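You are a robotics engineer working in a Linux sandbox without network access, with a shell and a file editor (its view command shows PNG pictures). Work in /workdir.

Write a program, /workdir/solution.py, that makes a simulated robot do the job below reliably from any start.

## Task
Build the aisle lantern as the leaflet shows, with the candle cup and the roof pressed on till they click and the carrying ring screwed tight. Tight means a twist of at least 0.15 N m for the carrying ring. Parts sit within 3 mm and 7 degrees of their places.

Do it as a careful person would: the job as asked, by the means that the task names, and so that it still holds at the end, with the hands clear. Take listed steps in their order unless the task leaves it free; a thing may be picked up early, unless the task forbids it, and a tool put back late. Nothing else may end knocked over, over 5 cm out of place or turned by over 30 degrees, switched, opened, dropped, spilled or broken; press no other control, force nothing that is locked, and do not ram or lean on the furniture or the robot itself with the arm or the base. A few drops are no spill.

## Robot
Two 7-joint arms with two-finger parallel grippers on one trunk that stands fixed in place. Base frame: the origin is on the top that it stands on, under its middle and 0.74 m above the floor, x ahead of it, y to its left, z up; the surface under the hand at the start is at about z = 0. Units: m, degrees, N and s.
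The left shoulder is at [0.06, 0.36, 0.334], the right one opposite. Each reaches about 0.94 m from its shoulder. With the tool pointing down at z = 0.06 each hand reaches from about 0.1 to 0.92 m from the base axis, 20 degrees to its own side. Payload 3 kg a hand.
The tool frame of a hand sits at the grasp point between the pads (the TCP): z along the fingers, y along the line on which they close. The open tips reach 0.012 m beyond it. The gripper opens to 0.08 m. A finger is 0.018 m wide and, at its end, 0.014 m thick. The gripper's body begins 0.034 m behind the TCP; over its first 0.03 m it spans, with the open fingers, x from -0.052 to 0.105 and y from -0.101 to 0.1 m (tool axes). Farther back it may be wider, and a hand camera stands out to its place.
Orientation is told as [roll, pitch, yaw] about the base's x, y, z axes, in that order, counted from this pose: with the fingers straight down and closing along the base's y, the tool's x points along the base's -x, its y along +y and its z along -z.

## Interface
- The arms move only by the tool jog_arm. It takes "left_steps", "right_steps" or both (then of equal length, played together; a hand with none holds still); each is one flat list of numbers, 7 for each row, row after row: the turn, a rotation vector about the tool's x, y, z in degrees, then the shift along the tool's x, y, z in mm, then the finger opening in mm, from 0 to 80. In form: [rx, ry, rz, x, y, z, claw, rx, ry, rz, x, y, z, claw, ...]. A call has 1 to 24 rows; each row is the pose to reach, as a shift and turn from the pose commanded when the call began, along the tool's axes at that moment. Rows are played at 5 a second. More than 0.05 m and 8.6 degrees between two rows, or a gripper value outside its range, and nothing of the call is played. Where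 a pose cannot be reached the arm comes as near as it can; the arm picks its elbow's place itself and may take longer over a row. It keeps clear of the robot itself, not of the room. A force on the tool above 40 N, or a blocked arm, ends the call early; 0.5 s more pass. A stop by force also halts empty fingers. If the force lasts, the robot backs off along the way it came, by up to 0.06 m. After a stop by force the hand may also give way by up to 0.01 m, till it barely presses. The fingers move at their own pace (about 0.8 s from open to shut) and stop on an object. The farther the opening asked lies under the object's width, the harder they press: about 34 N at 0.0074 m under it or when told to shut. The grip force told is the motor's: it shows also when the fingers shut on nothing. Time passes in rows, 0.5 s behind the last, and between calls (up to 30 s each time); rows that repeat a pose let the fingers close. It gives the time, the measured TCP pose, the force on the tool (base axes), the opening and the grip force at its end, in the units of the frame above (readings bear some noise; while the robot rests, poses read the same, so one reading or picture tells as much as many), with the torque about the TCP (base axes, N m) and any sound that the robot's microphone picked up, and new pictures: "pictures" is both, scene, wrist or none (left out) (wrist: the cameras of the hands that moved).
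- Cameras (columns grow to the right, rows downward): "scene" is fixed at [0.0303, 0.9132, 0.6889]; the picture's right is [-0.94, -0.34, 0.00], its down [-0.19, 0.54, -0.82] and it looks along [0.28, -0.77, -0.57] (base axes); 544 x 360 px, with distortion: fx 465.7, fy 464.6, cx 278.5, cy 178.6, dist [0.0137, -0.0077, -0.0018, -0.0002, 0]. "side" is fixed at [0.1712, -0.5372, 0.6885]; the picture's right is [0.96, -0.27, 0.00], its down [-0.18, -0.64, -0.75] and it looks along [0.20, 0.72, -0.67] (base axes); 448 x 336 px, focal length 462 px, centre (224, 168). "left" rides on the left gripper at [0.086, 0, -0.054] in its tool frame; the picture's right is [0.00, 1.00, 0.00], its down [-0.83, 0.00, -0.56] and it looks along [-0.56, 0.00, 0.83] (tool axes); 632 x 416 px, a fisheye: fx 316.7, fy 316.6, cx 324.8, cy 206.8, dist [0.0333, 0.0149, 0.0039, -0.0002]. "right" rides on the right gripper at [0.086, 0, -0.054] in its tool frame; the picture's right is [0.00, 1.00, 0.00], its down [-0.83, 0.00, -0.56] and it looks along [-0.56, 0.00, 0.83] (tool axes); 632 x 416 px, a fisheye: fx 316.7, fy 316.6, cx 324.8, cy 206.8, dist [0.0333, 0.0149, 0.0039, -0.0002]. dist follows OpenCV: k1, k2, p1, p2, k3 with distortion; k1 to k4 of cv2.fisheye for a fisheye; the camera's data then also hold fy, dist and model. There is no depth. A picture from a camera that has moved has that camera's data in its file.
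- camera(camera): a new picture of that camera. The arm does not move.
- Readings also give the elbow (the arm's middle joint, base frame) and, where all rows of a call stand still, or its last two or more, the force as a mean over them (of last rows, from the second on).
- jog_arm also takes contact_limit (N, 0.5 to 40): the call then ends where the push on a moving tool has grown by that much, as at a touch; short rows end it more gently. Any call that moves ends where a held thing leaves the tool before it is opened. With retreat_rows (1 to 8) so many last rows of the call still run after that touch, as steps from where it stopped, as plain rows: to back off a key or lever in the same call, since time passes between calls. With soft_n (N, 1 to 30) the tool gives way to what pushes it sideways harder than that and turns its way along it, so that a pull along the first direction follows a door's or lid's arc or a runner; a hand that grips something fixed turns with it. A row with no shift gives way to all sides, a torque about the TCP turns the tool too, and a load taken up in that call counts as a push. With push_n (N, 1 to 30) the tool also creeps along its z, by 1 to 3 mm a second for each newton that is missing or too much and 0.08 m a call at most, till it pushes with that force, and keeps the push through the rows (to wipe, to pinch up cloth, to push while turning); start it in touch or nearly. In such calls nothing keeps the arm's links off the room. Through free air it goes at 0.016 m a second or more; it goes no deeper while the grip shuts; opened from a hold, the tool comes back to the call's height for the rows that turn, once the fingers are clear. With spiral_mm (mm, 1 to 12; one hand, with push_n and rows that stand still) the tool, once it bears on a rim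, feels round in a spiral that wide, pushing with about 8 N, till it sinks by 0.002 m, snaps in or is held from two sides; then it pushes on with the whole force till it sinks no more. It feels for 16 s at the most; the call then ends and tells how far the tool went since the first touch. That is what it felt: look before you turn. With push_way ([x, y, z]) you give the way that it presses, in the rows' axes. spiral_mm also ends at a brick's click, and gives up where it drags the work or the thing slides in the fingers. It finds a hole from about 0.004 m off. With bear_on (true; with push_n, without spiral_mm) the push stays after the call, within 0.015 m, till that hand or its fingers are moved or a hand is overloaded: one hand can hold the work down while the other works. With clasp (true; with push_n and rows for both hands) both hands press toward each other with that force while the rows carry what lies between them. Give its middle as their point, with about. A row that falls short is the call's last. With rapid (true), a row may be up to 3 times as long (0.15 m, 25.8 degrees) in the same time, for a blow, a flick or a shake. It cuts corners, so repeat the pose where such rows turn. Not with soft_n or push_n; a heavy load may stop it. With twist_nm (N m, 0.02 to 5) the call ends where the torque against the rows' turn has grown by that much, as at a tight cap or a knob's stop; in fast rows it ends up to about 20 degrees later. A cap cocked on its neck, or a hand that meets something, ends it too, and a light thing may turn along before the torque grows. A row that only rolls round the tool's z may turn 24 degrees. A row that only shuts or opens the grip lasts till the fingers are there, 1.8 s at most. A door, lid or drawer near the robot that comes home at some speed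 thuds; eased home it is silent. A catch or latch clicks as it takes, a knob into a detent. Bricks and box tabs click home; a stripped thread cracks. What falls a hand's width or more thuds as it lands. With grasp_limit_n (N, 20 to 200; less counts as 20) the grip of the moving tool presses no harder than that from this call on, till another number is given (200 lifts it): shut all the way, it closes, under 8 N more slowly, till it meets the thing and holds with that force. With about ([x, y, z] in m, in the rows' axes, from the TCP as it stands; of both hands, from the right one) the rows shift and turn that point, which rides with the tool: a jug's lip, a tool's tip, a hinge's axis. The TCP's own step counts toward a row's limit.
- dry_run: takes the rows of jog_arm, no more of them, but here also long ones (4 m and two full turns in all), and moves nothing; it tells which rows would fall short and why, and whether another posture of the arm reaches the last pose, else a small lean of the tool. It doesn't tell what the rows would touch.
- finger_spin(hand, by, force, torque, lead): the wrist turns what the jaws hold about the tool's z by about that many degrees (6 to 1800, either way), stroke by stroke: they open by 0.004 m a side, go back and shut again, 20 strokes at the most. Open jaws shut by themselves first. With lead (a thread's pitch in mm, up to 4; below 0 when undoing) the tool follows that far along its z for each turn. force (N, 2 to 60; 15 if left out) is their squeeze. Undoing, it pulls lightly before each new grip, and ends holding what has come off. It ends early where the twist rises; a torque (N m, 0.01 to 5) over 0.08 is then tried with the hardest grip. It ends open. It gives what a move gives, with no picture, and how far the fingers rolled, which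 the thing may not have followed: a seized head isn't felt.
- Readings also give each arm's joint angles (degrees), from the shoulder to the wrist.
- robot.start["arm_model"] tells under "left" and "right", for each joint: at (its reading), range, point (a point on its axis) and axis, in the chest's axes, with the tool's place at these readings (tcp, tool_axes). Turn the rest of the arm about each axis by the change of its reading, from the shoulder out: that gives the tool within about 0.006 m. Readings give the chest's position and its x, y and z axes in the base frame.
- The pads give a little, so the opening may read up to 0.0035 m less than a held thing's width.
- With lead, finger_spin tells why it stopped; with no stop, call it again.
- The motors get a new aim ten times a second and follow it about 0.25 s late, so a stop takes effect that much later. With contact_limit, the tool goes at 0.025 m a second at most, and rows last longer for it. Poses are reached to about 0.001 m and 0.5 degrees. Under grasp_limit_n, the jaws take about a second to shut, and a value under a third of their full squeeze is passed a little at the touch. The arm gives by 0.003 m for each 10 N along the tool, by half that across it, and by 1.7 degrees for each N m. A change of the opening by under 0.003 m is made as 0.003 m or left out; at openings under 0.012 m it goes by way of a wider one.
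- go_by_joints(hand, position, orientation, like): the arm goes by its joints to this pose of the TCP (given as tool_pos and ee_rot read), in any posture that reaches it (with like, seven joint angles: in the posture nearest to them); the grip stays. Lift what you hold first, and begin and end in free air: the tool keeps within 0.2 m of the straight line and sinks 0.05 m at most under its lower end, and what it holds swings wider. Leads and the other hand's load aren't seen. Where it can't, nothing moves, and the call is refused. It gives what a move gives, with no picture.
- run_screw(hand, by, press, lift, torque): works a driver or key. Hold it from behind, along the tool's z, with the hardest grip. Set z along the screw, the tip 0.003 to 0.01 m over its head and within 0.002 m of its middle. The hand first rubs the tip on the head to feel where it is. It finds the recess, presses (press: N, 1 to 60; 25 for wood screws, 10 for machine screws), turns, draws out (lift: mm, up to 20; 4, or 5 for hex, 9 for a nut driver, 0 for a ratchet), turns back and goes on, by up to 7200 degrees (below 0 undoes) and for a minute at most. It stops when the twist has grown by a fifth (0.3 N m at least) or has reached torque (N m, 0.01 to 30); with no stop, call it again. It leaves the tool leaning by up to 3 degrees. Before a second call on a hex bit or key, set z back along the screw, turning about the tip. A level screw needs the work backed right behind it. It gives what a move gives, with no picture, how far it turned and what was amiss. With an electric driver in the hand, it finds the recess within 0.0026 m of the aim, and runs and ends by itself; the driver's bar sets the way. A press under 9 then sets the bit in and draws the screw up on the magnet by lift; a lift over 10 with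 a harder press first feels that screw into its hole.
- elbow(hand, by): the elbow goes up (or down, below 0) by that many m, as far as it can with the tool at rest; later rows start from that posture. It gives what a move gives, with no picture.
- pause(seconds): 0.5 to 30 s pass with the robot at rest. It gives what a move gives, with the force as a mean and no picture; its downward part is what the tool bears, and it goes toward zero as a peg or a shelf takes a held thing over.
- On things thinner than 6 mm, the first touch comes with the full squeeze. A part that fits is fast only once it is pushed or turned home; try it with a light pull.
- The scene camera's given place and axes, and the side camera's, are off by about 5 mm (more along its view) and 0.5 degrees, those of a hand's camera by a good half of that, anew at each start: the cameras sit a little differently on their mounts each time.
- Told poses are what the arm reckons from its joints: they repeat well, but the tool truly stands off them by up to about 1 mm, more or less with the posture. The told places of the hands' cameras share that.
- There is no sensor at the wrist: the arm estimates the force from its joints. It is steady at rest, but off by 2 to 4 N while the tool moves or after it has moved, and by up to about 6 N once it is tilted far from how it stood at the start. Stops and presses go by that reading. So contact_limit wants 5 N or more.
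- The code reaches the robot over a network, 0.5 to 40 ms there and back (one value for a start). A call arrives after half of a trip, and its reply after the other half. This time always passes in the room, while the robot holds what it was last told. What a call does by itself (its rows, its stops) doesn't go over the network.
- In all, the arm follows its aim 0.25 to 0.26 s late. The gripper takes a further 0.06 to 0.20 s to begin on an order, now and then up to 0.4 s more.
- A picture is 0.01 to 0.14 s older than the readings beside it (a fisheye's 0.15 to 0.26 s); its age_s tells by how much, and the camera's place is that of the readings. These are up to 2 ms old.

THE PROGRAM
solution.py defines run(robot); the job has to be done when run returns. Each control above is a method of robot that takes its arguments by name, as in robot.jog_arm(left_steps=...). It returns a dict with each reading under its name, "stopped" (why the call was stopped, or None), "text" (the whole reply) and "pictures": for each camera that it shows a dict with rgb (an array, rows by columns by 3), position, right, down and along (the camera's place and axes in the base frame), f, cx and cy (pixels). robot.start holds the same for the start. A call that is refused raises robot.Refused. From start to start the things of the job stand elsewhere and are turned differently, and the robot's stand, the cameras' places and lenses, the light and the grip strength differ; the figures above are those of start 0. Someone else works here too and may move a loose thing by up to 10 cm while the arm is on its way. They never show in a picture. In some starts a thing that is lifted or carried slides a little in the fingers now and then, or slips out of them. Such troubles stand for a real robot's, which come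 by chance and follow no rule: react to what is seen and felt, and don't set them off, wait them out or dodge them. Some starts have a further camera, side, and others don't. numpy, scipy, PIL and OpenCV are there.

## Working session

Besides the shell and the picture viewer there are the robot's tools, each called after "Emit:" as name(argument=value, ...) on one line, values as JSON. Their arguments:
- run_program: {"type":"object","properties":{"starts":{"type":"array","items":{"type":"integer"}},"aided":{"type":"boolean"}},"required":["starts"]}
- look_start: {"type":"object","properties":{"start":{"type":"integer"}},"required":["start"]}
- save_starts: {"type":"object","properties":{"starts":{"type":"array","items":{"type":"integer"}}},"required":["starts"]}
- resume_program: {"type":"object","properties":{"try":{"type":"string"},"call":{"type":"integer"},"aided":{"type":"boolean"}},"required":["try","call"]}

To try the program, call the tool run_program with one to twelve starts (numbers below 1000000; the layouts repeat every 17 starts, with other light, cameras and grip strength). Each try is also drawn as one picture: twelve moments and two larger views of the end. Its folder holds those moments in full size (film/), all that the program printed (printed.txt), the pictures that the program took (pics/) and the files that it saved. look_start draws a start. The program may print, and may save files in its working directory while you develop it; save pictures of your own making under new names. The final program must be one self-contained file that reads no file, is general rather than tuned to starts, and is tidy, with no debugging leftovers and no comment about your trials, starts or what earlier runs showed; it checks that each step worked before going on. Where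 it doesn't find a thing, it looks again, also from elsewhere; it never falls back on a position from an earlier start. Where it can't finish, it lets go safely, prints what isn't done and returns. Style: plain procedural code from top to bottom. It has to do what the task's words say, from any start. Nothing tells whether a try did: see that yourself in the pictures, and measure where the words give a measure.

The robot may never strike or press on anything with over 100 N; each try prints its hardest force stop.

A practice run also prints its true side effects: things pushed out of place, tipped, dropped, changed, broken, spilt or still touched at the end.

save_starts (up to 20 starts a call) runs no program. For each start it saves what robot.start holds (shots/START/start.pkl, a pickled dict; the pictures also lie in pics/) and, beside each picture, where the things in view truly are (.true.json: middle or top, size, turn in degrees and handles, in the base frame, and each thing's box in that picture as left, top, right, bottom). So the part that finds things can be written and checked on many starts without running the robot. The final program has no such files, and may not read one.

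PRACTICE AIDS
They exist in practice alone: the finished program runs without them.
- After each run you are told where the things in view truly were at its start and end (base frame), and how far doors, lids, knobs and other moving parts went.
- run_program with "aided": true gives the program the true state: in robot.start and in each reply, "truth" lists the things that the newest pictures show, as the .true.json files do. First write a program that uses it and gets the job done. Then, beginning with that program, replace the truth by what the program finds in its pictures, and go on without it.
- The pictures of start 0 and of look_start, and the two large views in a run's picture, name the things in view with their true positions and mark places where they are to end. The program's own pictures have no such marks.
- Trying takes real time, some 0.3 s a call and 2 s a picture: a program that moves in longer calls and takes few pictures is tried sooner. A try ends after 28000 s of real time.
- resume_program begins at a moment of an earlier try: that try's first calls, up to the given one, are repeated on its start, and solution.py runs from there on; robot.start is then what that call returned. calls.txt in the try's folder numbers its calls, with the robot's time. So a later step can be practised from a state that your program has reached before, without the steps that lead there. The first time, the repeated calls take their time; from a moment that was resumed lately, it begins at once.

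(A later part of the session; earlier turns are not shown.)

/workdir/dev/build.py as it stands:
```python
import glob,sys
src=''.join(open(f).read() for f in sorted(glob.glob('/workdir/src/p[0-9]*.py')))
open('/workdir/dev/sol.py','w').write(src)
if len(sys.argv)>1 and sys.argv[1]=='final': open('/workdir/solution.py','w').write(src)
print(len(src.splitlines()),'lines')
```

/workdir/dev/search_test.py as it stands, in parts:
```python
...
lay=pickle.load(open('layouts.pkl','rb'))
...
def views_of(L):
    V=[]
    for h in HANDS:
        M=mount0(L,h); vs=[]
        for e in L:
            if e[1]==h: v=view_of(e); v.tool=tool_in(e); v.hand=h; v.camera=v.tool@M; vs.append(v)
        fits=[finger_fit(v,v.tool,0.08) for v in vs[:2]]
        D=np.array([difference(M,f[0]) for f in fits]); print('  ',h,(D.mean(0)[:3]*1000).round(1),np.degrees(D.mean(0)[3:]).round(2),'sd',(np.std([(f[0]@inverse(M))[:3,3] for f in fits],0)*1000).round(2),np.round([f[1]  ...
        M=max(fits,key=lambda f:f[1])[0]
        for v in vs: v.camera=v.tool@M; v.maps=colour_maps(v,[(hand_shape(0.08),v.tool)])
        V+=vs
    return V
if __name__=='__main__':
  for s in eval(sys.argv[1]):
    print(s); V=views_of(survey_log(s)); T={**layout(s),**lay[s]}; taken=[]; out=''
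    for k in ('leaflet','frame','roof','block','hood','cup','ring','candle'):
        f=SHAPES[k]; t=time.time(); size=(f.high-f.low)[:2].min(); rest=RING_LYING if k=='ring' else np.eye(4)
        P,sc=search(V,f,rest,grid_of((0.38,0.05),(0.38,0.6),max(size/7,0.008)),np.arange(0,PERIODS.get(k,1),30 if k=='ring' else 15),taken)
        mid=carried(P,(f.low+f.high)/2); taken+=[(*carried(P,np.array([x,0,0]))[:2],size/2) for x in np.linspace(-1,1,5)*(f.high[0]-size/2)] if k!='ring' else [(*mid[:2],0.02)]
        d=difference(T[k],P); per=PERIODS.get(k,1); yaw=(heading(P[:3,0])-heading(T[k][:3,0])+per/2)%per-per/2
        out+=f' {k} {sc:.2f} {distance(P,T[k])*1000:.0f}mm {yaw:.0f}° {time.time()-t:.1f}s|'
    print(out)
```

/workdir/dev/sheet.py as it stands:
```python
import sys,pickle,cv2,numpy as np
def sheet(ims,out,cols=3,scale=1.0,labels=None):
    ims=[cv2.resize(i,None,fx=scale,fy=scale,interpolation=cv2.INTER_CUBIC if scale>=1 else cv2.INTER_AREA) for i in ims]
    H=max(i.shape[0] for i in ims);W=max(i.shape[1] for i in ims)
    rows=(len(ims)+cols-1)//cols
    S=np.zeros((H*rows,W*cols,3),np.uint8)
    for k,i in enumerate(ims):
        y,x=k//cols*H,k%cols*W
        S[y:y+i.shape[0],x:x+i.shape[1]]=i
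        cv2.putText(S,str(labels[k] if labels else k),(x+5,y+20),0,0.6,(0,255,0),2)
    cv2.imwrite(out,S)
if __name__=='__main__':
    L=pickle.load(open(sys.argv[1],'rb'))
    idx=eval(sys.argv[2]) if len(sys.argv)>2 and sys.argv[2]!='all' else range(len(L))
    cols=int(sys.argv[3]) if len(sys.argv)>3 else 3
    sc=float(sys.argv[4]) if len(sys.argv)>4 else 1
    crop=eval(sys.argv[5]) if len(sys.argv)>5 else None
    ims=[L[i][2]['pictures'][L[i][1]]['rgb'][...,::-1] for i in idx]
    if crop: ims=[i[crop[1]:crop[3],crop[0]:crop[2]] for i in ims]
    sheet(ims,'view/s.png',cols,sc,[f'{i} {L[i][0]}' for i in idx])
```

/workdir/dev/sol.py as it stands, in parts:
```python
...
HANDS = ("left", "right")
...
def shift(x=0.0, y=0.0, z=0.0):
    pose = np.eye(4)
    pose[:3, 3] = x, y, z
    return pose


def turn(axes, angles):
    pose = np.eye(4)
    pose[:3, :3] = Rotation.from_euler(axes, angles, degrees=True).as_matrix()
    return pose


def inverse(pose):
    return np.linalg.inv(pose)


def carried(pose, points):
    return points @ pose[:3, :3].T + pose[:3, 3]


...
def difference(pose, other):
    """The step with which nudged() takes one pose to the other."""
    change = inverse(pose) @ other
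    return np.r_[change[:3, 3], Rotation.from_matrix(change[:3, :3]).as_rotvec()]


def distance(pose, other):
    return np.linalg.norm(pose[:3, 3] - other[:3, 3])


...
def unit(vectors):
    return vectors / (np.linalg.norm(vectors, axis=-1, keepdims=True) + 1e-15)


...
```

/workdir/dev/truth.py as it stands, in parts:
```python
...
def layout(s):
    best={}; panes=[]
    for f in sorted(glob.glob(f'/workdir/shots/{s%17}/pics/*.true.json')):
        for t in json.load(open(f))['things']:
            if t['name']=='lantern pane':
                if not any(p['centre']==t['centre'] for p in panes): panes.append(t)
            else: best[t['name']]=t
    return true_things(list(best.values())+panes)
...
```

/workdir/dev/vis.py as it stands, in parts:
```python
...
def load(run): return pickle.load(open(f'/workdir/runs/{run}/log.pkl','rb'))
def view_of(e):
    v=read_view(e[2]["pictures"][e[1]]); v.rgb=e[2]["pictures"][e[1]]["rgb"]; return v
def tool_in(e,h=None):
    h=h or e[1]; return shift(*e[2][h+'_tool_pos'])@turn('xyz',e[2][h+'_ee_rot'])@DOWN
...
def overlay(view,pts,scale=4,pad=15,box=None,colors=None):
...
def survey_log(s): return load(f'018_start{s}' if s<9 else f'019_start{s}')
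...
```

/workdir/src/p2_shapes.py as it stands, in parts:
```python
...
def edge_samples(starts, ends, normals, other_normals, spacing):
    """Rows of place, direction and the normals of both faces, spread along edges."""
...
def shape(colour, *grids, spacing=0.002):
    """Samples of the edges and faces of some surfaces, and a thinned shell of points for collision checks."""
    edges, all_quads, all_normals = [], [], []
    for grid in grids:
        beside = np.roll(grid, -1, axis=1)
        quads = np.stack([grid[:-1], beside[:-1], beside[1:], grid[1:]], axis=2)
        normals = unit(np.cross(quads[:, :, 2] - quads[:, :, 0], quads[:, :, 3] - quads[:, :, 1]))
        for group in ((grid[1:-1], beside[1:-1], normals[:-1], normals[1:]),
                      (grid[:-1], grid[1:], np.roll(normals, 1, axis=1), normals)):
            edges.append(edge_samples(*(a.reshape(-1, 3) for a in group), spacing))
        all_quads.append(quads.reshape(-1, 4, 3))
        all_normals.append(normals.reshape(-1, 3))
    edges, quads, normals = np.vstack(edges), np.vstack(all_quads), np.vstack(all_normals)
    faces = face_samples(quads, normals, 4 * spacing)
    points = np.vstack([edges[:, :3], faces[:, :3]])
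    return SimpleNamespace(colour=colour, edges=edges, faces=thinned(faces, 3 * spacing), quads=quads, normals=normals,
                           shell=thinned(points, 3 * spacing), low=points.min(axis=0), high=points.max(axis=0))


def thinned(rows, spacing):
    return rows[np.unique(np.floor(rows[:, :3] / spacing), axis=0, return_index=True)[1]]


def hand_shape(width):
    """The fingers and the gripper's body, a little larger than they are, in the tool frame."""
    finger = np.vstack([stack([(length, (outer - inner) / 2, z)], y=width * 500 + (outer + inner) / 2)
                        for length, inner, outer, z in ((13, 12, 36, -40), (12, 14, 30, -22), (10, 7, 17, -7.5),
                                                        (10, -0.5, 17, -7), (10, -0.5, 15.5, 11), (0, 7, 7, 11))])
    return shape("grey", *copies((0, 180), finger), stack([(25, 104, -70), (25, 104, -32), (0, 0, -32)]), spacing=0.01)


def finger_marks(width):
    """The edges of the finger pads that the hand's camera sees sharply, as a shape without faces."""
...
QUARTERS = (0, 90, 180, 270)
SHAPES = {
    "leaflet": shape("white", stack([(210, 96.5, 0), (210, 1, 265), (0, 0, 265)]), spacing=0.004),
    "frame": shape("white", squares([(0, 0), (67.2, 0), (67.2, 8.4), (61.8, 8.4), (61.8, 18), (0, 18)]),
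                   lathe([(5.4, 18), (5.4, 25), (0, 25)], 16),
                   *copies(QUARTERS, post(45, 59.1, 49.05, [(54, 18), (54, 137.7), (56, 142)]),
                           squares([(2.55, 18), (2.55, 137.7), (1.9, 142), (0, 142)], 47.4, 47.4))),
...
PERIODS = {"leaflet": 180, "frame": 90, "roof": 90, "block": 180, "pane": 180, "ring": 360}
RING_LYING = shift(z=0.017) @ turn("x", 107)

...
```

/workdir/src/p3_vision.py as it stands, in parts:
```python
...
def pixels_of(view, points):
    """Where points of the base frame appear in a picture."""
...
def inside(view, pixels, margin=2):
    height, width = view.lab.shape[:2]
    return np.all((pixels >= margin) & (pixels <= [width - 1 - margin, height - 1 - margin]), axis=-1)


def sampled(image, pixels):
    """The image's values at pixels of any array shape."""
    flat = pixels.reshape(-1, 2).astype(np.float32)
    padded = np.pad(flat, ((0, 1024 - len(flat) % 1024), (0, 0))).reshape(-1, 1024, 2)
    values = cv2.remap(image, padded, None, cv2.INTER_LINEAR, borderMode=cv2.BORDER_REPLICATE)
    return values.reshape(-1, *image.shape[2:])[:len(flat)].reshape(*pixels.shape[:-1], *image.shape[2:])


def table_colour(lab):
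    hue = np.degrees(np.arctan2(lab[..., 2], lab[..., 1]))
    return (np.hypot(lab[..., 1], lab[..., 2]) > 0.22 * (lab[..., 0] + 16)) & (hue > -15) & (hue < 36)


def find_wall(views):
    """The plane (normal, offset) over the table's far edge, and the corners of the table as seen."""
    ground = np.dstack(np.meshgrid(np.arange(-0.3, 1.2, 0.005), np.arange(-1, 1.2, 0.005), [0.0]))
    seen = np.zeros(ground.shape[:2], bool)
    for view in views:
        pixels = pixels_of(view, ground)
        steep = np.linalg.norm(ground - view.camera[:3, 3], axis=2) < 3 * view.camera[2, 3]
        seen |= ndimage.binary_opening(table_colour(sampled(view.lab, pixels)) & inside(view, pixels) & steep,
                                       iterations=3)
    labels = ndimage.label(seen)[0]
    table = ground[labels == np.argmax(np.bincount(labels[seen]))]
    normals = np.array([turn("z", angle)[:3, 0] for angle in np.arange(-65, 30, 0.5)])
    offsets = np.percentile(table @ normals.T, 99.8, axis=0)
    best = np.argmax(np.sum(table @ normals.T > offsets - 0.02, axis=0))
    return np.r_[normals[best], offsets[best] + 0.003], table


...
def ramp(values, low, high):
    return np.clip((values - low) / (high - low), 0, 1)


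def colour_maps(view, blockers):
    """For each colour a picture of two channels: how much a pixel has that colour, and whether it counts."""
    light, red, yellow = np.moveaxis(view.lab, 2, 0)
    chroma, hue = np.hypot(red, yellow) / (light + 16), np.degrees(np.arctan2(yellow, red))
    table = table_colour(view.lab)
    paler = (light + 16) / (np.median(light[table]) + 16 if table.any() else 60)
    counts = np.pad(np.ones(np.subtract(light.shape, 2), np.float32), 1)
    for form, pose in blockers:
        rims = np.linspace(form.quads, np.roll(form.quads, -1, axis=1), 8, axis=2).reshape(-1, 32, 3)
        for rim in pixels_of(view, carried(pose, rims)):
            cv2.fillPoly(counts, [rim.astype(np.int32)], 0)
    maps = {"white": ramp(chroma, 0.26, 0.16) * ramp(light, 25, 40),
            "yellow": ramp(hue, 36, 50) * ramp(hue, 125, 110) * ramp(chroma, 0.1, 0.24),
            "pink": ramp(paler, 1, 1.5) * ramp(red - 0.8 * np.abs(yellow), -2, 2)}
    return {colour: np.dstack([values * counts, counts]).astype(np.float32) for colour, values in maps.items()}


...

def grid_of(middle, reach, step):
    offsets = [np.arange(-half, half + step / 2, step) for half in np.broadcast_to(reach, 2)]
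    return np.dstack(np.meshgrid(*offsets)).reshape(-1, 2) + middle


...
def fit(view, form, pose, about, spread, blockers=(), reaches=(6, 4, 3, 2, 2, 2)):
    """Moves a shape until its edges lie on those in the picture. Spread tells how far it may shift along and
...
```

View /workdir/view/s.png

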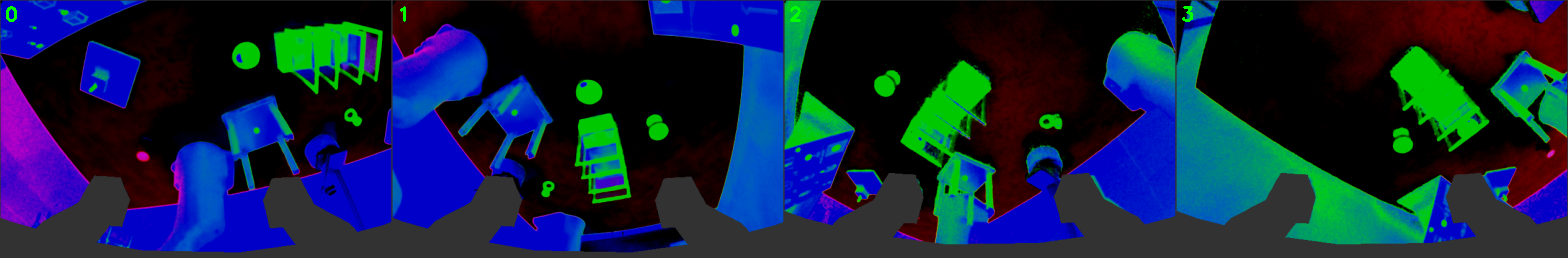

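```bash
cd /workdir && python3 - <<'E'
s=open('src/p2_shapes.py').read()
s=s.replace('''    return SimpleNamespace(colour=colour, edges=edges, faces=thinned(faces, 3 * spacing), quads=quads, normals=normals,
                           shell=thinned(points, 3 * spacing), low=points.min(axis=0), high=points.max(axis=0))
''','''    return SimpleNamespace(colour=colour, grids=grids, quads=quads, normals=normals, edges=edges,
                           outline=hull_edges(quads.reshape(-1, 3), spacing), faces=thinned(faces, 3 * spacing),
                           shell=thinned(points, 3 * spacing), low=points.min(axis=0), high=points.max(axis=0))
''')
s=s.replace('''def thinned(''','''def hull_edges(corners, spacing):
    """Edge samples of the convex hull in random order, the sharp edges taken most often."""
    hull = ConvexHull(corners)
    normals = hull.equations[:, :3]
    edges = np.vstack([edge_samples(corners[hull.simplices[:, k - 1]], corners[hull.simplices[:, k - 2]], normals,
                                    normals[hull.neighbors[:, k]], spacing) for k in range(3)])
    bends = np.arccos(np.sum(edges[:, 6:9] * edges[:, 9:], axis=1))
    return np.random.default_rng(0).choice(edges, 600, p=bends / bends.sum())


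def thinned(''')
s=s.replace('''    return rows[np.unique(np.floor(rows[:, :3] / spacing), axis=0, return_index=True)[1]]''','''    """One of the rows from each cube of that size, in random order."""
    index = np.unique(np.floor(rows[:, :3] / spacing), axis=0, return_index=True)[1]
    return rows[np.random.default_rng(0).permutation(index)]''')
s=s.replace('''RING_LYING =''','''# Where the panes stand in their block, and where in the frame.
SLOTS = [shift(x, 0, 0.008) @ turn("xz", (tilt, 90)) for x, tilt in ((-0.072, 2), (-0.024, -2), (0.024, 2), (0.072, -2))]
GROOVES = [turn("z", angle) @ shift(0, 0.0518, 0.018) for angle in QUARTERS]
RING_LYING =''')
s+='''

def block_with(panes):
    """The shape of the block with panes in it at those poses."""
    return shape("yellow", *SHAPES["block"].grids, *(carried(pose, SHAPES["pane"].grids[0]) for pose in panes))
'''
open('src/p2_shapes.py','w').write(s)

s=open('src/p3_vision.py').read()
s=s.replace('def find_wall(views):','def find_table(views):').replace('''    """The plane (normal, offset) over the table's far edge, and the corners of the table as seen."""''','''    """The corners of the table top, and the plane (normal, offset) of the wall over its far edge."""''')
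s=s.replace('''    return np.r_[normals[best], offsets[best] + 0.003], table''','''    return table[ConvexHull(table[:, :2]).vertices], np.r_[normals[best], offsets[best] + 0.003]''')
a=s.index('def colour_maps'); b=s.index('def grid_of')
s=s[:a]+'''def fill(view, image, polygons, value):
    """Paints polygons of the base frame into a picture."""
    rims = np.linspace(polygons, np.roll(polygons, -1, axis=1), 12, axis=2).reshape(len(polygons), -1, 3)
    for rim in pixels_of(view, rims):
        cv2.fillPoly(image, [rim.astype(np.int32)], value)


def colour_maps(view, table, blockers):
    """For each colour a picture of two channels: how much a pixel has that colour, and whether it counts.
    Only pixels count that have the table behind them and no blocker in front."""
    light, red, yellow = np.moveaxis(view.lab, 2, 0)
    chroma, hue = np.hypot(red, yellow) / (light + 16), np.degrees(np.arctan2(yellow, red))
    bare = table_colour(view.lab)
    paler = (light + 16) / (np.median(light[bare]) + 16 if bare.any() else 60)
    counts = np.zeros(light.shape, np.float32)
    tiles = grid_of(np.zeros(2), 1.2, 0.05)[:, None] + np.array([(0, 0), (1, 0), (1, 1), (0, 1)]) * 0.05
    tiles = [cv2.intersectConvexConvex(tile, np.float32(table[:, :2]))[1] for tile in np.float32(tiles)]
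    for tile in tiles:
        if tile is not None:
            corners = np.pad(tile[:, 0], ((0, 0), (0, 1)))
            if np.all(carried(inverse(view.camera), corners)[:, 2] > 0):
                fill(view, counts, corners[None], 1)
    for form, pose in blockers:
        fill(view, counts, carried(pose, form.quads), 0)
    counts = np.pad(counts[1:-1, 1:-1], 1)
    maps = {"white": ramp(chroma, 0.3, 0.2) * ramp(light, 25, 40),
            "yellow": ramp(hue, 36, 50) * ramp(hue, 125, 110) * ramp(chroma, 0.16, 0.3),
            "pink": ramp(paler, 1, 1.5) * ramp(red - 0.8 * np.abs(yellow), -2, 2)}
    return {colour: np.dstack([values * counts, counts]).astype(np.float32) for colour, values in maps.items()}


def colour_shares(views, form, poses, count):
    """For each pose, how much of the thing's colour lies on its faces, and how much just beyond its outline."""
    faces, edges = form.faces[:count], form.outline[:count]
    halo = edges[:, :3] + 0.005 * unit(edges[:, 6:9] + edges[:, 9:])
    sums = np.zeros((2, len(poses), 3))
    for view in views:
        rays = view.camera[:3, 3] - poses[:, :3, 3]
        eyes = np.einsum("na,nab->nb", rays, poses[:, :3, :3])
        front, first, second = (eyes @ rows[:, k:k + 3].T > np.sum(rows[:, :3] * rows[:, k:k + 3], axis=1)
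                                for rows, k in ((faces, 3), (edges, 6), (edges, 9)))
        for total, points, shown in zip(sums, (faces[:, :3], halo), (front, first != second)):
            placed = points @ poses[:, :3, :3].transpose(0, 2, 1) + poses[:, None, :3, 3]
            values = np.einsum("nk,nkc->nc", shown, sampled(view.maps[form.colour], pixels_of(view, placed)))
            total += np.column_stack([values, shown.sum(axis=1) / len(views)]) * unit(rays)[:, 2:] ** 4
    return (sums[:, :, 0] + 0.05 * sums[:, :, 2]) / (sums[:, :, 1] + 0.15 * sums[:, :, 2] + 1e-9)


def likeness(views, form, poses, count=400):
    return np.subtract(*colour_shares(views, form, poses, count))


def search(views, form, rest, places, angles):
    """The likeliest pose of a thing that lies like `rest`, moved to one of the places and turned by one of the
    angles, and its likeness."""
    middle = carried(rest, (form.low + form.high) / 2)
    turns = np.array([turn("z", angle) @ shift(-middle[0], -middle[1]) @ rest for angle in angles])
    poses = np.repeat(turns[None], len(places), axis=0)
    poses[:, :, :2, 3] += places[:, None]
    poses = poses[np.argsort(-colour_shares(views, form, poses[:, 0], 16)[0])[:600]].reshape(-1, 4, 4)
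    for count, keep in ((32, 400), (200, 1)):
        poses = poses[np.argsort(-likeness(views, form, poses, count))[:keep]]
    best = poses[0]
    for step in (0.008, 0.004, 0.004, 0.002, 0.001):
        centre = shift(*carried(best, (form.low + form.high) / 2))
        poses = np.array([centre @ shift(x, y) @ turn("z", angle) @ inverse(centre) @ best
                          for x, y in itertools.product((-step, 0, step), repeat=2)
                          for angle in (np.arange(-2, 3) * step * 600 if len(angles) > 1 else [0])])
        scores = likeness(views, form, poses)
        best = poses[np.argmax(scores)]
    return best, scores.max()


'''+s[b:]
open('src/p3_vision.py','w').write(s)
E
python3 dev/build.py; cd dev; python3 - <<'E'
s=open('search_test.py').read()
s=s.replace("        for v in vs: v.camera=v.tool@M; v.maps=colour_maps(v,[(hand_shape(0.08),v.tool)])\n        V+=vs\n","        for v in vs: v.camera=v.tool@M\n        V+=vs\n    table,wall=find_table(V)\n    for v in V: v.maps=colour_maps(v,table,[(hand_shape(0.08),v.tool)])\n")
s=s.replace("f=SHAPES[k]; t=","f=SHAPES[k] if k!='block' else block_with(SLOTS); t=")
s=s.replace("P,sc=search(V,f,rest,grid_of((0.38,0.05),(0.38,0.6),max(size/7,0.008)),np.arange(0,PERIODS.get(k,1),30 if k=='ring' else 15),taken)","""G=grid_of((0.38,0.05),(0.38,0.6),max(size/7,0.008))
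        for x,y,r in taken: G=G[np.hypot(G[:,0]-x,G[:,1]-y)>r+size/3]
        P,sc=search(V,f,rest,G,np.arange(0,PERIODS.get(k,1),30 if k=='ring' else 15))""").replace("taken=[]","taken=[(0.06,0.36,0.08),(0.06,-0.36,0.08),(0,0,0.05)]")
s=s.replace("; print('  ',h,","; min(f[1] for f in fits)<0.75 and print('  ',h,").replace("{time.time()-t:.1f}s|","|").replace("print(s); V=","t0=time.time(); V=").replace("print(out)","print(s,out,round(time.time()-t0))")
open('search_test.py','w').write(s)
E
python3 search_test.py "range(0,9)" > /tmp/a.txt & python3 search_test.py "range(9,17)" > /tmp/b.txt; wait; cat /tmp/a.txt /tmp/b.txt
```

```text
797 lines
0  leaflet 0.83 5mm -0° | frame 0.64 300mm -11° | roof 0.47 310mm 18° | block 0.74 1mm -1° | hood 0.92 0mm 0° | cup 0.73 1mm 0° | ring 0.84 4mm 8° | candle 0.84 1mm 0° | 18
1  leaflet 0.80 2mm -0° | frame 0.83 1mm -1° | roof 0.91 2mm 0° | block 0.79 1mm -0° | hood 0.60 1mm 0° | cup 0.88 1mm 0° | ring 0.89 3mm -1° | candle 0.77 1mm -0° | 18
2  leaflet 0.81 5mm 0° | frame 0.76 2mm -1° | roof 0.51 629mm 36° | block 0.76 1mm -0° | hood 0.77 1mm 0° | cup 0.88 1mm 0° | ring 0.78 4mm 7° | candle 0.62 1mm -0° | 17
3  leaflet 0.78 9mm -2° | frame 0.86 2mm -2° | roof 0.78 1mm -1° | block 0.84 2mm 1° | hood 0.92 1mm 0° | cup 0.91 2mm 0° | ring 0.90 4mm 6° | candle 0.92 2mm -0° | 17
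4  leaflet 0.84 2mm 0° | frame 0.87 1mm -0° | roof 0.83 2mm -0° | block 0.89 2mm 0° | hood 0.82 2mm 0° | cup 0.75 1mm 0° | ring 0.81 2mm -2° | candle 0.89 1mm -0° | 17
5  leaflet 0.49 131mm 78° | frame 0.48 762mm 2° | roof 0.50 688mm 35° | block 0.76 2mm -0° | hood 0.83 1mm 0° | cup 0.82 2mm 0° | ring 0.84 2mm -1° | candle 0.94 1mm 0° | 16
   right [-2.3  1.4 -2.2] [-0.01  0.02 -0.13] sd [0.04 0.01 0.01] [0.55 0.56]
6  leaflet 0.59 175mm -3° | frame 0.55 444mm 12° | roof 0.92 1mm -0° | block 0.72 2mm 0° | hood 0.76 1mm 0° | cup 0.68 2mm 0° | ring 0.74 1mm -6° | candle 0.79 1mm 0° | 16
7  leaflet 0.88 2mm 1° | frame 0.87 2mm -1° | roof 0.72 2mm 0° | block 0.80 2mm 0° | hood 0.91 1mm 0° | cup 0.83 1mm 0° | ring 0.88 2mm 3° | candle 0.92 1mm 0° | 16
8  leaflet 0.86 5mm 0° | frame 0.86 1mm -2° | roof 0.74 3mm -0° | block 0.88 3mm -0° | hood 0.62 2mm 0° | cup 0.41 222mm 0° | ring 0.46 277mm 124° | candle 0.66 1mm 0° | 11
9  leaflet 0.87 2mm -0° | frame 0.89 1mm 1° | roof 0.87 3mm 0° | block 0.62 1mm 0° | hood 0.84 0mm 0° | cup 0.85 1mm 0° | ring 0.82 6mm 11° | candle 0.87 0mm 0° | 17
10  leaflet 0.78 12mm 0° | frame 0.78 3mm -1° | roof 0.84 2mm -1° | block 0.67 4mm -0° | hood 0.75 1mm 0° | cup 0.85 1mm 0° | ring 0.78 2mm -1° | candle 0.88 1mm 0° | 15
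11  leaflet 0.88 3mm 1° | frame 0.86 1mm 0° | roof 0.93 1mm 0° | block 0.87 2mm -0° | hood 0.90 1mm 0° | cup 0.74 0mm 0° | ring 0.94 1mm 0° | candle 0.83 0mm 0° | 17
12  leaflet 0.88 3mm 0° | frame 0.80 1mm -1° | roof 0.90 1mm -0° | block 0.76 2mm -0° | hood 0.83 1mm 0° | cup 0.54 196mm -0° | ring 0.43 220mm -110° | candle 0.55 1mm 0° | 17
13  leaflet 0.85 10mm 0° | frame 0.65 2mm -0° | roof 0.74 6mm 2° | block 0.68 2mm 0° | hood 0.81 1mm 0° | cup 0.92 1mm -0° | ring 0.80 1mm -1° | candle 0.86 0mm 0° | 16
14  leaflet 0.88 4mm 1° | frame 0.91 1mm 1° | roof 0.89 0mm -1° | block 0.76 2mm -1° | hood 0.73 1mm 0° | cup 0.84 1mm 0° | ring 0.77 2mm -2° | candle 0.89 1mm 0° | 17
   right [-3.7  3.6 -4.8] [0.03 0.11 0.18] sd [0.02 0.05 0.1 ] [0.57 0.57]
15  leaflet 0.86 3mm -1° | frame 0.71 1mm -2° | roof 0.76 5mm 1° | block 0.59 4mm 2° | hood 0.72 1mm 0° | cup 0.50 503mm 0° | ring 0.45 475mm 47° | candle 0.38 1mm 0° | 19
16  leaflet 0.80 6mm 0° | frame 0.78 1mm 0° | roof 0.90 1mm -0° | block 0.81 2mm -1° | hood 0.56 1mm 0° | cup 0.77 2mm 0° | ring 0.87 4mm -2° | candle 0.87 0mm 0° | 17
```

```bash
cd /workdir/dev && python3 - <<'E'
from search_test import *
ims=[];ims2=[];fi=[]
for s,i,k in ((8,0,'cup'),(15,0,'cup'),(5,3,'leaflet'),(2,0,'roof')):
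    V=views_of(survey_log(s)); T={**layout(s),**lay[s]}
    print(s,k,colour_shares(V,SHAPES[k],T[k][None],600).round(2).ravel(),[float(likeness([v],SHAPES[k],T[k][None],600)[0].round(2)) for v in V])
    v=V[i]; ims.append(v.rgb[...,::-1]); ims2.append((np.dstack([v.maps[c][...,0] for c in('white','yellow','pink')])*200+(1-v.maps['pink'][...,1:])*50).astype(np.uint8))
    if s==15: 
        v=V[4]; f=finger_marks(0.08); o=overlay(v,carried(v.tool,f.edges[:,:3]),scale=632,pad=15); fi.append(o)
sheet(ims+ims2,'../view/s.png',4,0.62); cv2.imwrite('../view/t.png',cv2.resize(fi[0],None,fx=2,fy=2))
E
```

```text
8 cup [0.65 0.29] [0.09, -0.52, 0.84, 0.79, -0.0, 0.12, 0.6, -0.0]
   right [-3.7  3.6 -4.8] [0.03 0.11 0.18] sd [0.02 0.05 0.1 ] [0.57 0.57]
15 cup [0.54 0.15] [0.05, 0.55, 0.71, 0.03, -0.0, 0.46, 0.66, -0.0]
5 leaflet [0.93 0.21] [0.66, 0.29, 0.52, 0.5, -0.0, 0.66, 0.31, 0.01]
2 roof [0.96 0.22] [0.59, 0.6, 0.71, 0.65, 0.0, 0.78, 0.52, 0.0]
```

View /workdir/view/s.png

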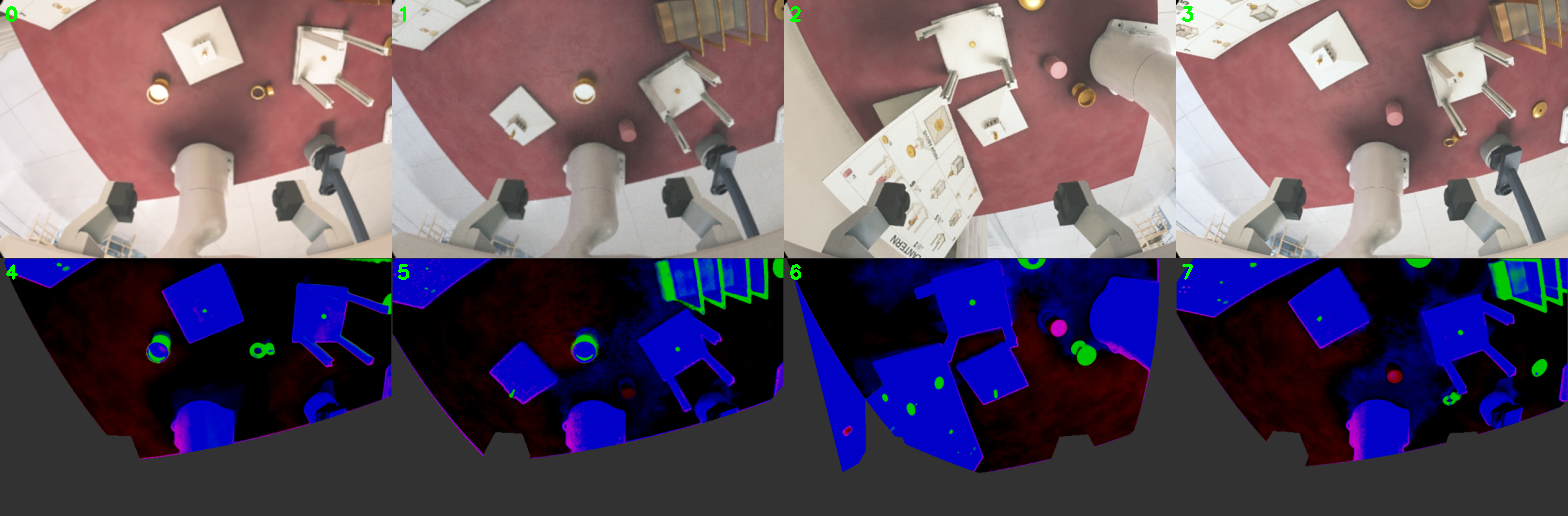

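View /workdir/view/t.png

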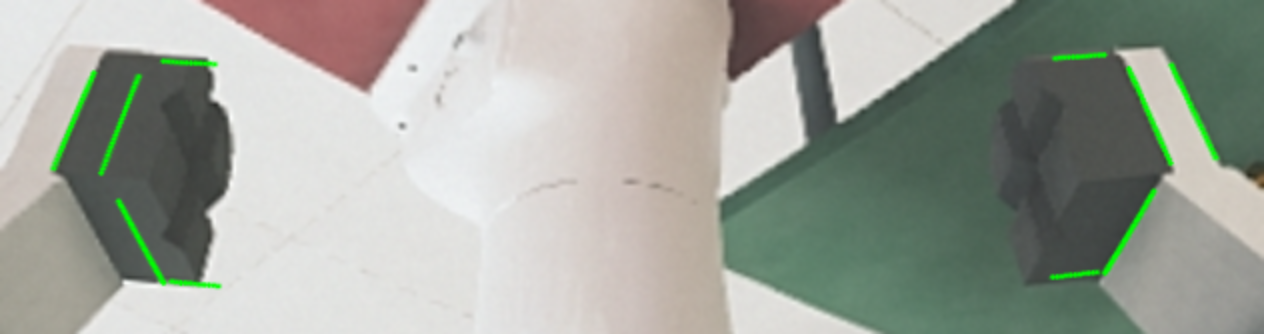

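```bash
cd /workdir && python3 - <<'E'
s=open('src/p3_vision.py').read()
a=s.index('    maps = {"white"'); b=s.index('def grid_of')
s=s[:a]+'''    yellowish, glare = ramp(hue, 36, 50), ramp(light, 85, 93) * ramp(chroma, 0.3, 0.16)
    maps = {"white": (ramp(chroma - 0.1 * yellowish, 0.2, 0.12) * ramp(light, 25, 40), counts),
            "yellow": (yellowish * ramp(hue, 125, 110) * ramp(chroma, 0.16, 0.3), counts * (1 - 0.9 * glare)),
            "pink": (ramp(paler, 1, 1.4) * ramp(red - 0.8 * np.abs(yellow), -2, 2), counts)}
    return {colour: np.float32(np.dstack([values * weights, weights])) for colour, (values, weights) in maps.items()}


def colour_shares(views, form, poses, count, gap):
    """For each pose, how much of the thing's colour lies on its faces, and how much that far beyond its outline."""
    faces, edges = form.faces[:count], form.outline[:count]
    halo = edges[:, :3] + gap * unit(edges[:, 6:9] + edges[:, 9:])
    sums = np.tile([0.02, 0.06], (2, len(poses), 1))
    for view in views:
        rays = view.camera[:3, 3] - poses[:, :3, 3]
        near = (unit(rays)[:, 2] > 0.5) & inside(view, pixels_of(view, poses[:, :3, 3]), -100)
        if not near.any():
            continue
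        eyes = np.einsum("na,nab->nb", rays[near], poses[near, :3, :3])
        front, first, second = (eyes @ rows[:, k:k + 3].T > np.sum(rows[:, :3] * rows[:, k:k + 3], axis=1)
                                for rows, k in ((faces, 3), (edges, 6), (edges, 9)))
        for total, points, shown in zip(sums, (faces[:, :3], halo), (front, first != second)):
            placed = points @ poses[near, :3, :3].transpose(0, 2, 1) + poses[near, None, :3, 3]
            values = np.einsum("nk,nkc->nc", shown, sampled(view.maps[form.colour], pixels_of(view, placed)))
            total[near] += values / (shown.sum(axis=1)[:, None] + 0.1) * unit(rays[near])[:, 2:] ** 4
    return sums[:, :, 0] / sums[:, :, 1]


def likeness(views, form, poses, count=300, gap=0.005):
    return np.subtract(*colour_shares(views, form, poses, count, gap))


def search(views, form, rest, middle, reach, angles, count):
    """The likeliest poses, at most `count`, of a thing that lies like `rest`, turned by one of the angles and
    moved to within reach of the middle."""
    size = np.min(form.high[:2] - form.low[:2])
    spacing = max(size / 8, 0.007)
    centre = (form.low + form.high) / 2
    places = grid_of(middle, reach, spacing)
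    turns = np.array([turn("z", angle) @ shift(*-carried(rest, centre)[:2]) @ rest for angle in angles])
    poses = np.repeat(turns[None], len(places), axis=0)
    poses[:, :, :2, 3] += places[:, None]
    poses = poses[np.argsort(-colour_shares(views, form, poses[:, 0], 16, spacing)[0])[:800]].reshape(-1, 4, 4)
    for samples in (32, 200):
        poses = poses[np.argsort(-likeness(views, form, poses, samples, spacing))[:400]]
    found = []
    while len(poses) and len(found) < count:
        best = poses[0]
        poses = poses[np.linalg.norm(poses[:, :2, 3] - best[:2, 3], axis=1) > 0.6 * size]
        for step in (spacing / 2, spacing / 4, 0.002, 0.001):
            pivot = shift(*carried(best, centre))
            nearby = np.array([pivot @ shift(x, y) @ turn("z", angle) @ inverse(pivot) @ best
                               for x, y in itertools.product((-step, 0, step), repeat=2)
                               for angle in ([0, -700 * step, 700 * step] if len(angles) > 1 else [0])])
            best = nearby[np.argmax(likeness(views, form, nearby, gap=max(1.5 * step, 0.005)))]
        found.append(best)
    return found


'''+s[b:]
s+='''

def fit_on_table(view, form, pose, blockers=()):
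    """Fits a thing that rests on something level: it may only shift and turn round the vertical."""
    about = shift(*carried(pose, (form.low + form.high) / 2))
    reach = np.clip(0.004 * view.focal[0] / distance(about, view.camera), 3, 9)
    return fit(view, form, pose, about, (0.01, 0.01, 0.0003, 0.001, 0.001, 0.2), blockers, (reach, reach, 4, 3, 2, 2))


def mount_by_fingers(view, mount, width):
    """Where the camera truly sits on the hand, from where the finger pads show in its picture."""
    marks = finger_marks(width)
    slopes = np.sqrt(np.hypot(*np.gradient(view.lab[:, :, 0])))
    offsets = np.array([(x, y, z) for x, y in grid_of(np.zeros(2), 0.008, 0.0008) for z in np.arange(-0.02, 0.021, 0.0016)])
    points = carried(view.tool, marks.edges[::3, :3]) + (offsets @ view.camera[:3, :3].T)[:, None]
    scores = sampled(ndimage.gaussian_filter(slopes, 1), pixels_of(view, points)).mean(axis=1)
    fits = [fit(view, marks, shift(*view.camera[:3, :3] @ offset) @ view.tool, view.camera, [0.01] * 3 + [0.005] * 3)
            for offset in offsets[np.argsort(-scores)[:5]]]
    tool, match = max(fits, key=lambda result: result[1])
    return inverse(tool) @ view.camera, match
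'''
open('src/p3_vision.py','w').write(s)
E
python3 dev/build.py; cd dev; cat > search_test.py <<'E'
from vis import *
import time,sys
lay=pickle.load(open('layouts.pkl','rb'))
def mount0(L,h):
    e=[e for e in L if e[1]==h][0]; return inverse(tool_in(e))@view_of(e).camera
def views_of(L,say=False):
    V=[]
    for h in HANDS:
        M=M0=mount0(L,h); vs=[]
        for e in L:
            if e[1]==h: v=view_of(e); v.tool=tool_in(e); v.hand=h; v.camera=v.tool@M; vs.append(v)
        M,m=mount_by_fingers(vs[0],M,0.08); d=difference(M0,M)
        if say or m<0.75: print('  ',h,(d[:3]*1000).round(1),np.degrees(d[3:]).round(2),round(m,2))
        for v in vs: v.camera=v.tool@M; v.blockers=[(hand_shape(0.08),v.tool)]
        V+=vs
    table,wall=find_table(V)
    for v in V: v.maps=colour_maps(v,table,v.blockers)
    return V
def rate(V,f,P):
    v=max(V,key=lambda v:likeness([v],f,P[None])[0]/distance(P,v.camera))
    P,m=fit_on_table(v,f,P,v.blockers)
    return P,likeness(V,f,P[None])[0],m
if __name__=='__main__':
  for s in eval(sys.argv[1]):
    t0=time.time(); V=views_of(survey_log(s)); T={**layout(s),**lay[s]}; out=''; t1=time.time()
    for k in ('leaflet','frame','roof','block','hood','cup','ring','candle'):
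        f=SHAPES[k] if k!='block' else block_with(SLOTS); rest=RING_LYING if k=='ring' else np.eye(4)
        C=[rate(V,f,P) for P in search(V,f,rest,(0.38,0.05),(0.38,0.6),np.arange(0,PERIODS.get(k,1),30 if k=='ring' else 15),3)]
        good=[c for c in C if distance(c[0],T[k])<0.02]; bad=max([c for c in C if distance(c[0],T[k])>=0.02],key=lambda c:c[1]+c[2],default=(0,0,0))
        out+=f' {k[:4]} '+(f'{good[0][1]*100:.0f}+{good[0][2]*100:.0f} {distance(good[0][0],T[k])*1000:.0f}mm' if good else 'MISS')+f' ({bad[1]*100:.0f}+{bad[2]*100:.0f})|'
    print(s,out,round(t1-t0),round(time.time()-t1))
E
export OMP_NUM_THREADS=1 OPENBLAS_NUM_THREADS=1; python3 search_test.py "range(0,9)" > /tmp/a.txt & python3 search_test.py "range(9,17)" > /tmp/b.txt; wait; cat /tmp/a.txt /tmp/b.txt
```

```text
827 lines
0  leaf 55+36 7mm (52+15)| fram 74+58 2mm (62+11)| roof 83+33 4mm (62+24)| bloc 69+53 2mm (52+18)| hood 83+76 2mm (40+80)| cup 67+72 3mm (62+23)| ring MISS (68+32)| cand 87+87 3mm (36+9)| 3 6
1  leaf 82+19 3mm (46+16)| fram 86+69 2mm (71+10)| roof 94+62 1mm (57+62)| bloc 78+57 1mm (52+27)| hood 67+88 1mm (51+38)| cup 89+65 1mm (55+34)| ring 86+71 4mm (63+30)| cand 89+87 2mm (28+17)| 3 6
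2  leaf 83+24 4mm (56+15)| fram 88+65 1mm (64+16)| roof 95+68 1mm (64+15)| bloc 72+59 2mm (46+17)| hood 80+79 3mm (51+83)| cup 89+68 1mm (64+50)| ring 79+80 1mm (76+58)| cand 72+82 1mm (40+21)| 2 6
3  leaf 88+34 4mm (59+14)| fram 92+60 0mm (73+11)| roof 94+59 2mm (64+35)| bloc 84+48 1mm (56+17)| hood 90+73 2mm (53+35)| cup 82+73 1mm (76+23)| ring 87+74 2mm (73+83)| cand 96+77 1mm (40+8)| 3 6
4  leaf 88+44 2mm (51+8)| fram 91+73 2mm (69+13)| roof 91+61 2mm (73+35)| bloc 87+77 0mm (59+20)| hood 87+93 1mm (46+24)| cup 74+77 2mm (69+27)| ring MISS (78+36)| cand 92+88 1mm (27+15)| 3 6
5  leaf MISS (55+15)| fram 91+58 1mm (68+10)| roof 86+58 3mm (67+13)| bloc 73+52 0mm (44+19)| hood 79+88 1mm (49+36)| cup 79+73 2mm (72+46)| ring 86+81 1mm (62+34)| cand 95+78 1mm (24+13)| 2 6
6  leaf 81+27 1mm (51+11)| fram 74+52 1mm (60+9)| roof 90+53 2mm (63+29)| bloc 74+65 2mm (51+24)| hood 76+92 1mm (53+42)| cup 76+76 2mm (61+27)| ring MISS (66+38)| cand 75+56 1mm (30+11)| 3 6
7  leaf 81+23 2mm (55+8)| fram 93+45 1mm (70+12)| roof 95+61 1mm (52+37)| bloc 77+56 1mm (42+20)| hood 90+79 1mm (53+22)| cup 86+59 1mm (74+25)| ring MISS (74+29)| cand 90+70 1mm (36+10)| 2 6
8  leaf 54+35 8mm (55+13)| fram 87+68 3mm (70+10)| roof 86+62 2mm (51+73)| bloc 86+61 1mm (51+18)| hood 71+78 3mm (47+41)| cup 57+67 2mm (60+30)| ring 70+73 1mm (70+33)| cand 78+76 2mm (32+20)| 2 6
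9  leaf 84+44 2mm (57+15)| fram 94+65 2mm (70+11)| roof 90+55 1mm (54+29)| bloc 63+66 1mm (39+27)| hood 88+76 1mm (50+27)| cup 80+74 2mm (66+22)| ring 86+68 1mm (70+23)| cand 91+82 2mm (34+10)| 3 6
10  leaf 83+17 2mm (55+10)| fram 86+65 1mm (69+11)| roof 91+53 0mm (64+34)| bloc 67+68 1mm (36+45)| hood 85+87 1mm (48+29)| cup 83+75 1mm (54+28)| ring MISS (73+27)| cand 87+64 0mm (28+9)| 2 6
11  leaf 72+14 2mm (48+34)| fram 88+71 1mm (72+10)| roof 97+66 1mm (73+28)| bloc 81+57 1mm (57+25)| hood 85+78 2mm (27+73)| cup 73+62 1mm (73+23)| ring 93+73 1mm (74+22)| cand 94+84 1mm (26+17)| 2 6
12  leaf 87+20 1mm (51+10)| fram 84+62 1mm (69+11)| roof 82+63 3mm (53+33)| bloc 76+55 2mm (32+45)| hood 78+78 1mm (44+29)| cup 56+67 3mm (62+26)| ring 85+85 2mm (74+30)| cand 63+74 3mm (26+13)| 3 6
13  leaf 80+39 1mm (46+12)| fram 82+61 1mm (65+13)| roof 89+61 1mm (54+31)| bloc 61+37 7mm (39+17)| hood 86+89 1mm (41+49)| cup 87+65 1mm (63+38)| ring MISS (67+39)| cand 82+76 1mm (33+24)| 3 6
14  leaf 80+19 4mm (55+5)| fram 92+70 2mm (62+14)| roof 78+60 3mm (65+49)| bloc 76+57 1mm (45+24)| hood 80+96 1mm (45+31)| cup 84+72 1mm (49+32)| ring 67+71 5mm (69+29)| cand 86+81 3mm (33+12)| 2 6
15  leaf 85+32 4mm (53+10)| fram 80+61 3mm (68+11)| roof 87+55 3mm (56+35)| bloc 54+61 1mm (39+14)| hood 86+85 1mm (44+40)| cup 57+64 3mm (74+29)| ring MISS (73+34)| cand 49+73 2mm (34+12)| 3 6
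16  leaf 68+27 10mm (56+9)| fram 81+59 3mm (68+10)| roof 91+61 1mm (67+52)| bloc 82+59 2mm (58+30)| hood 58+79 2mm (47+31)| cup 69+62 3mm (46+30)| ring 85+75 3mm (63+31)| cand 82+77 2mm (36+16)| 2 6
```

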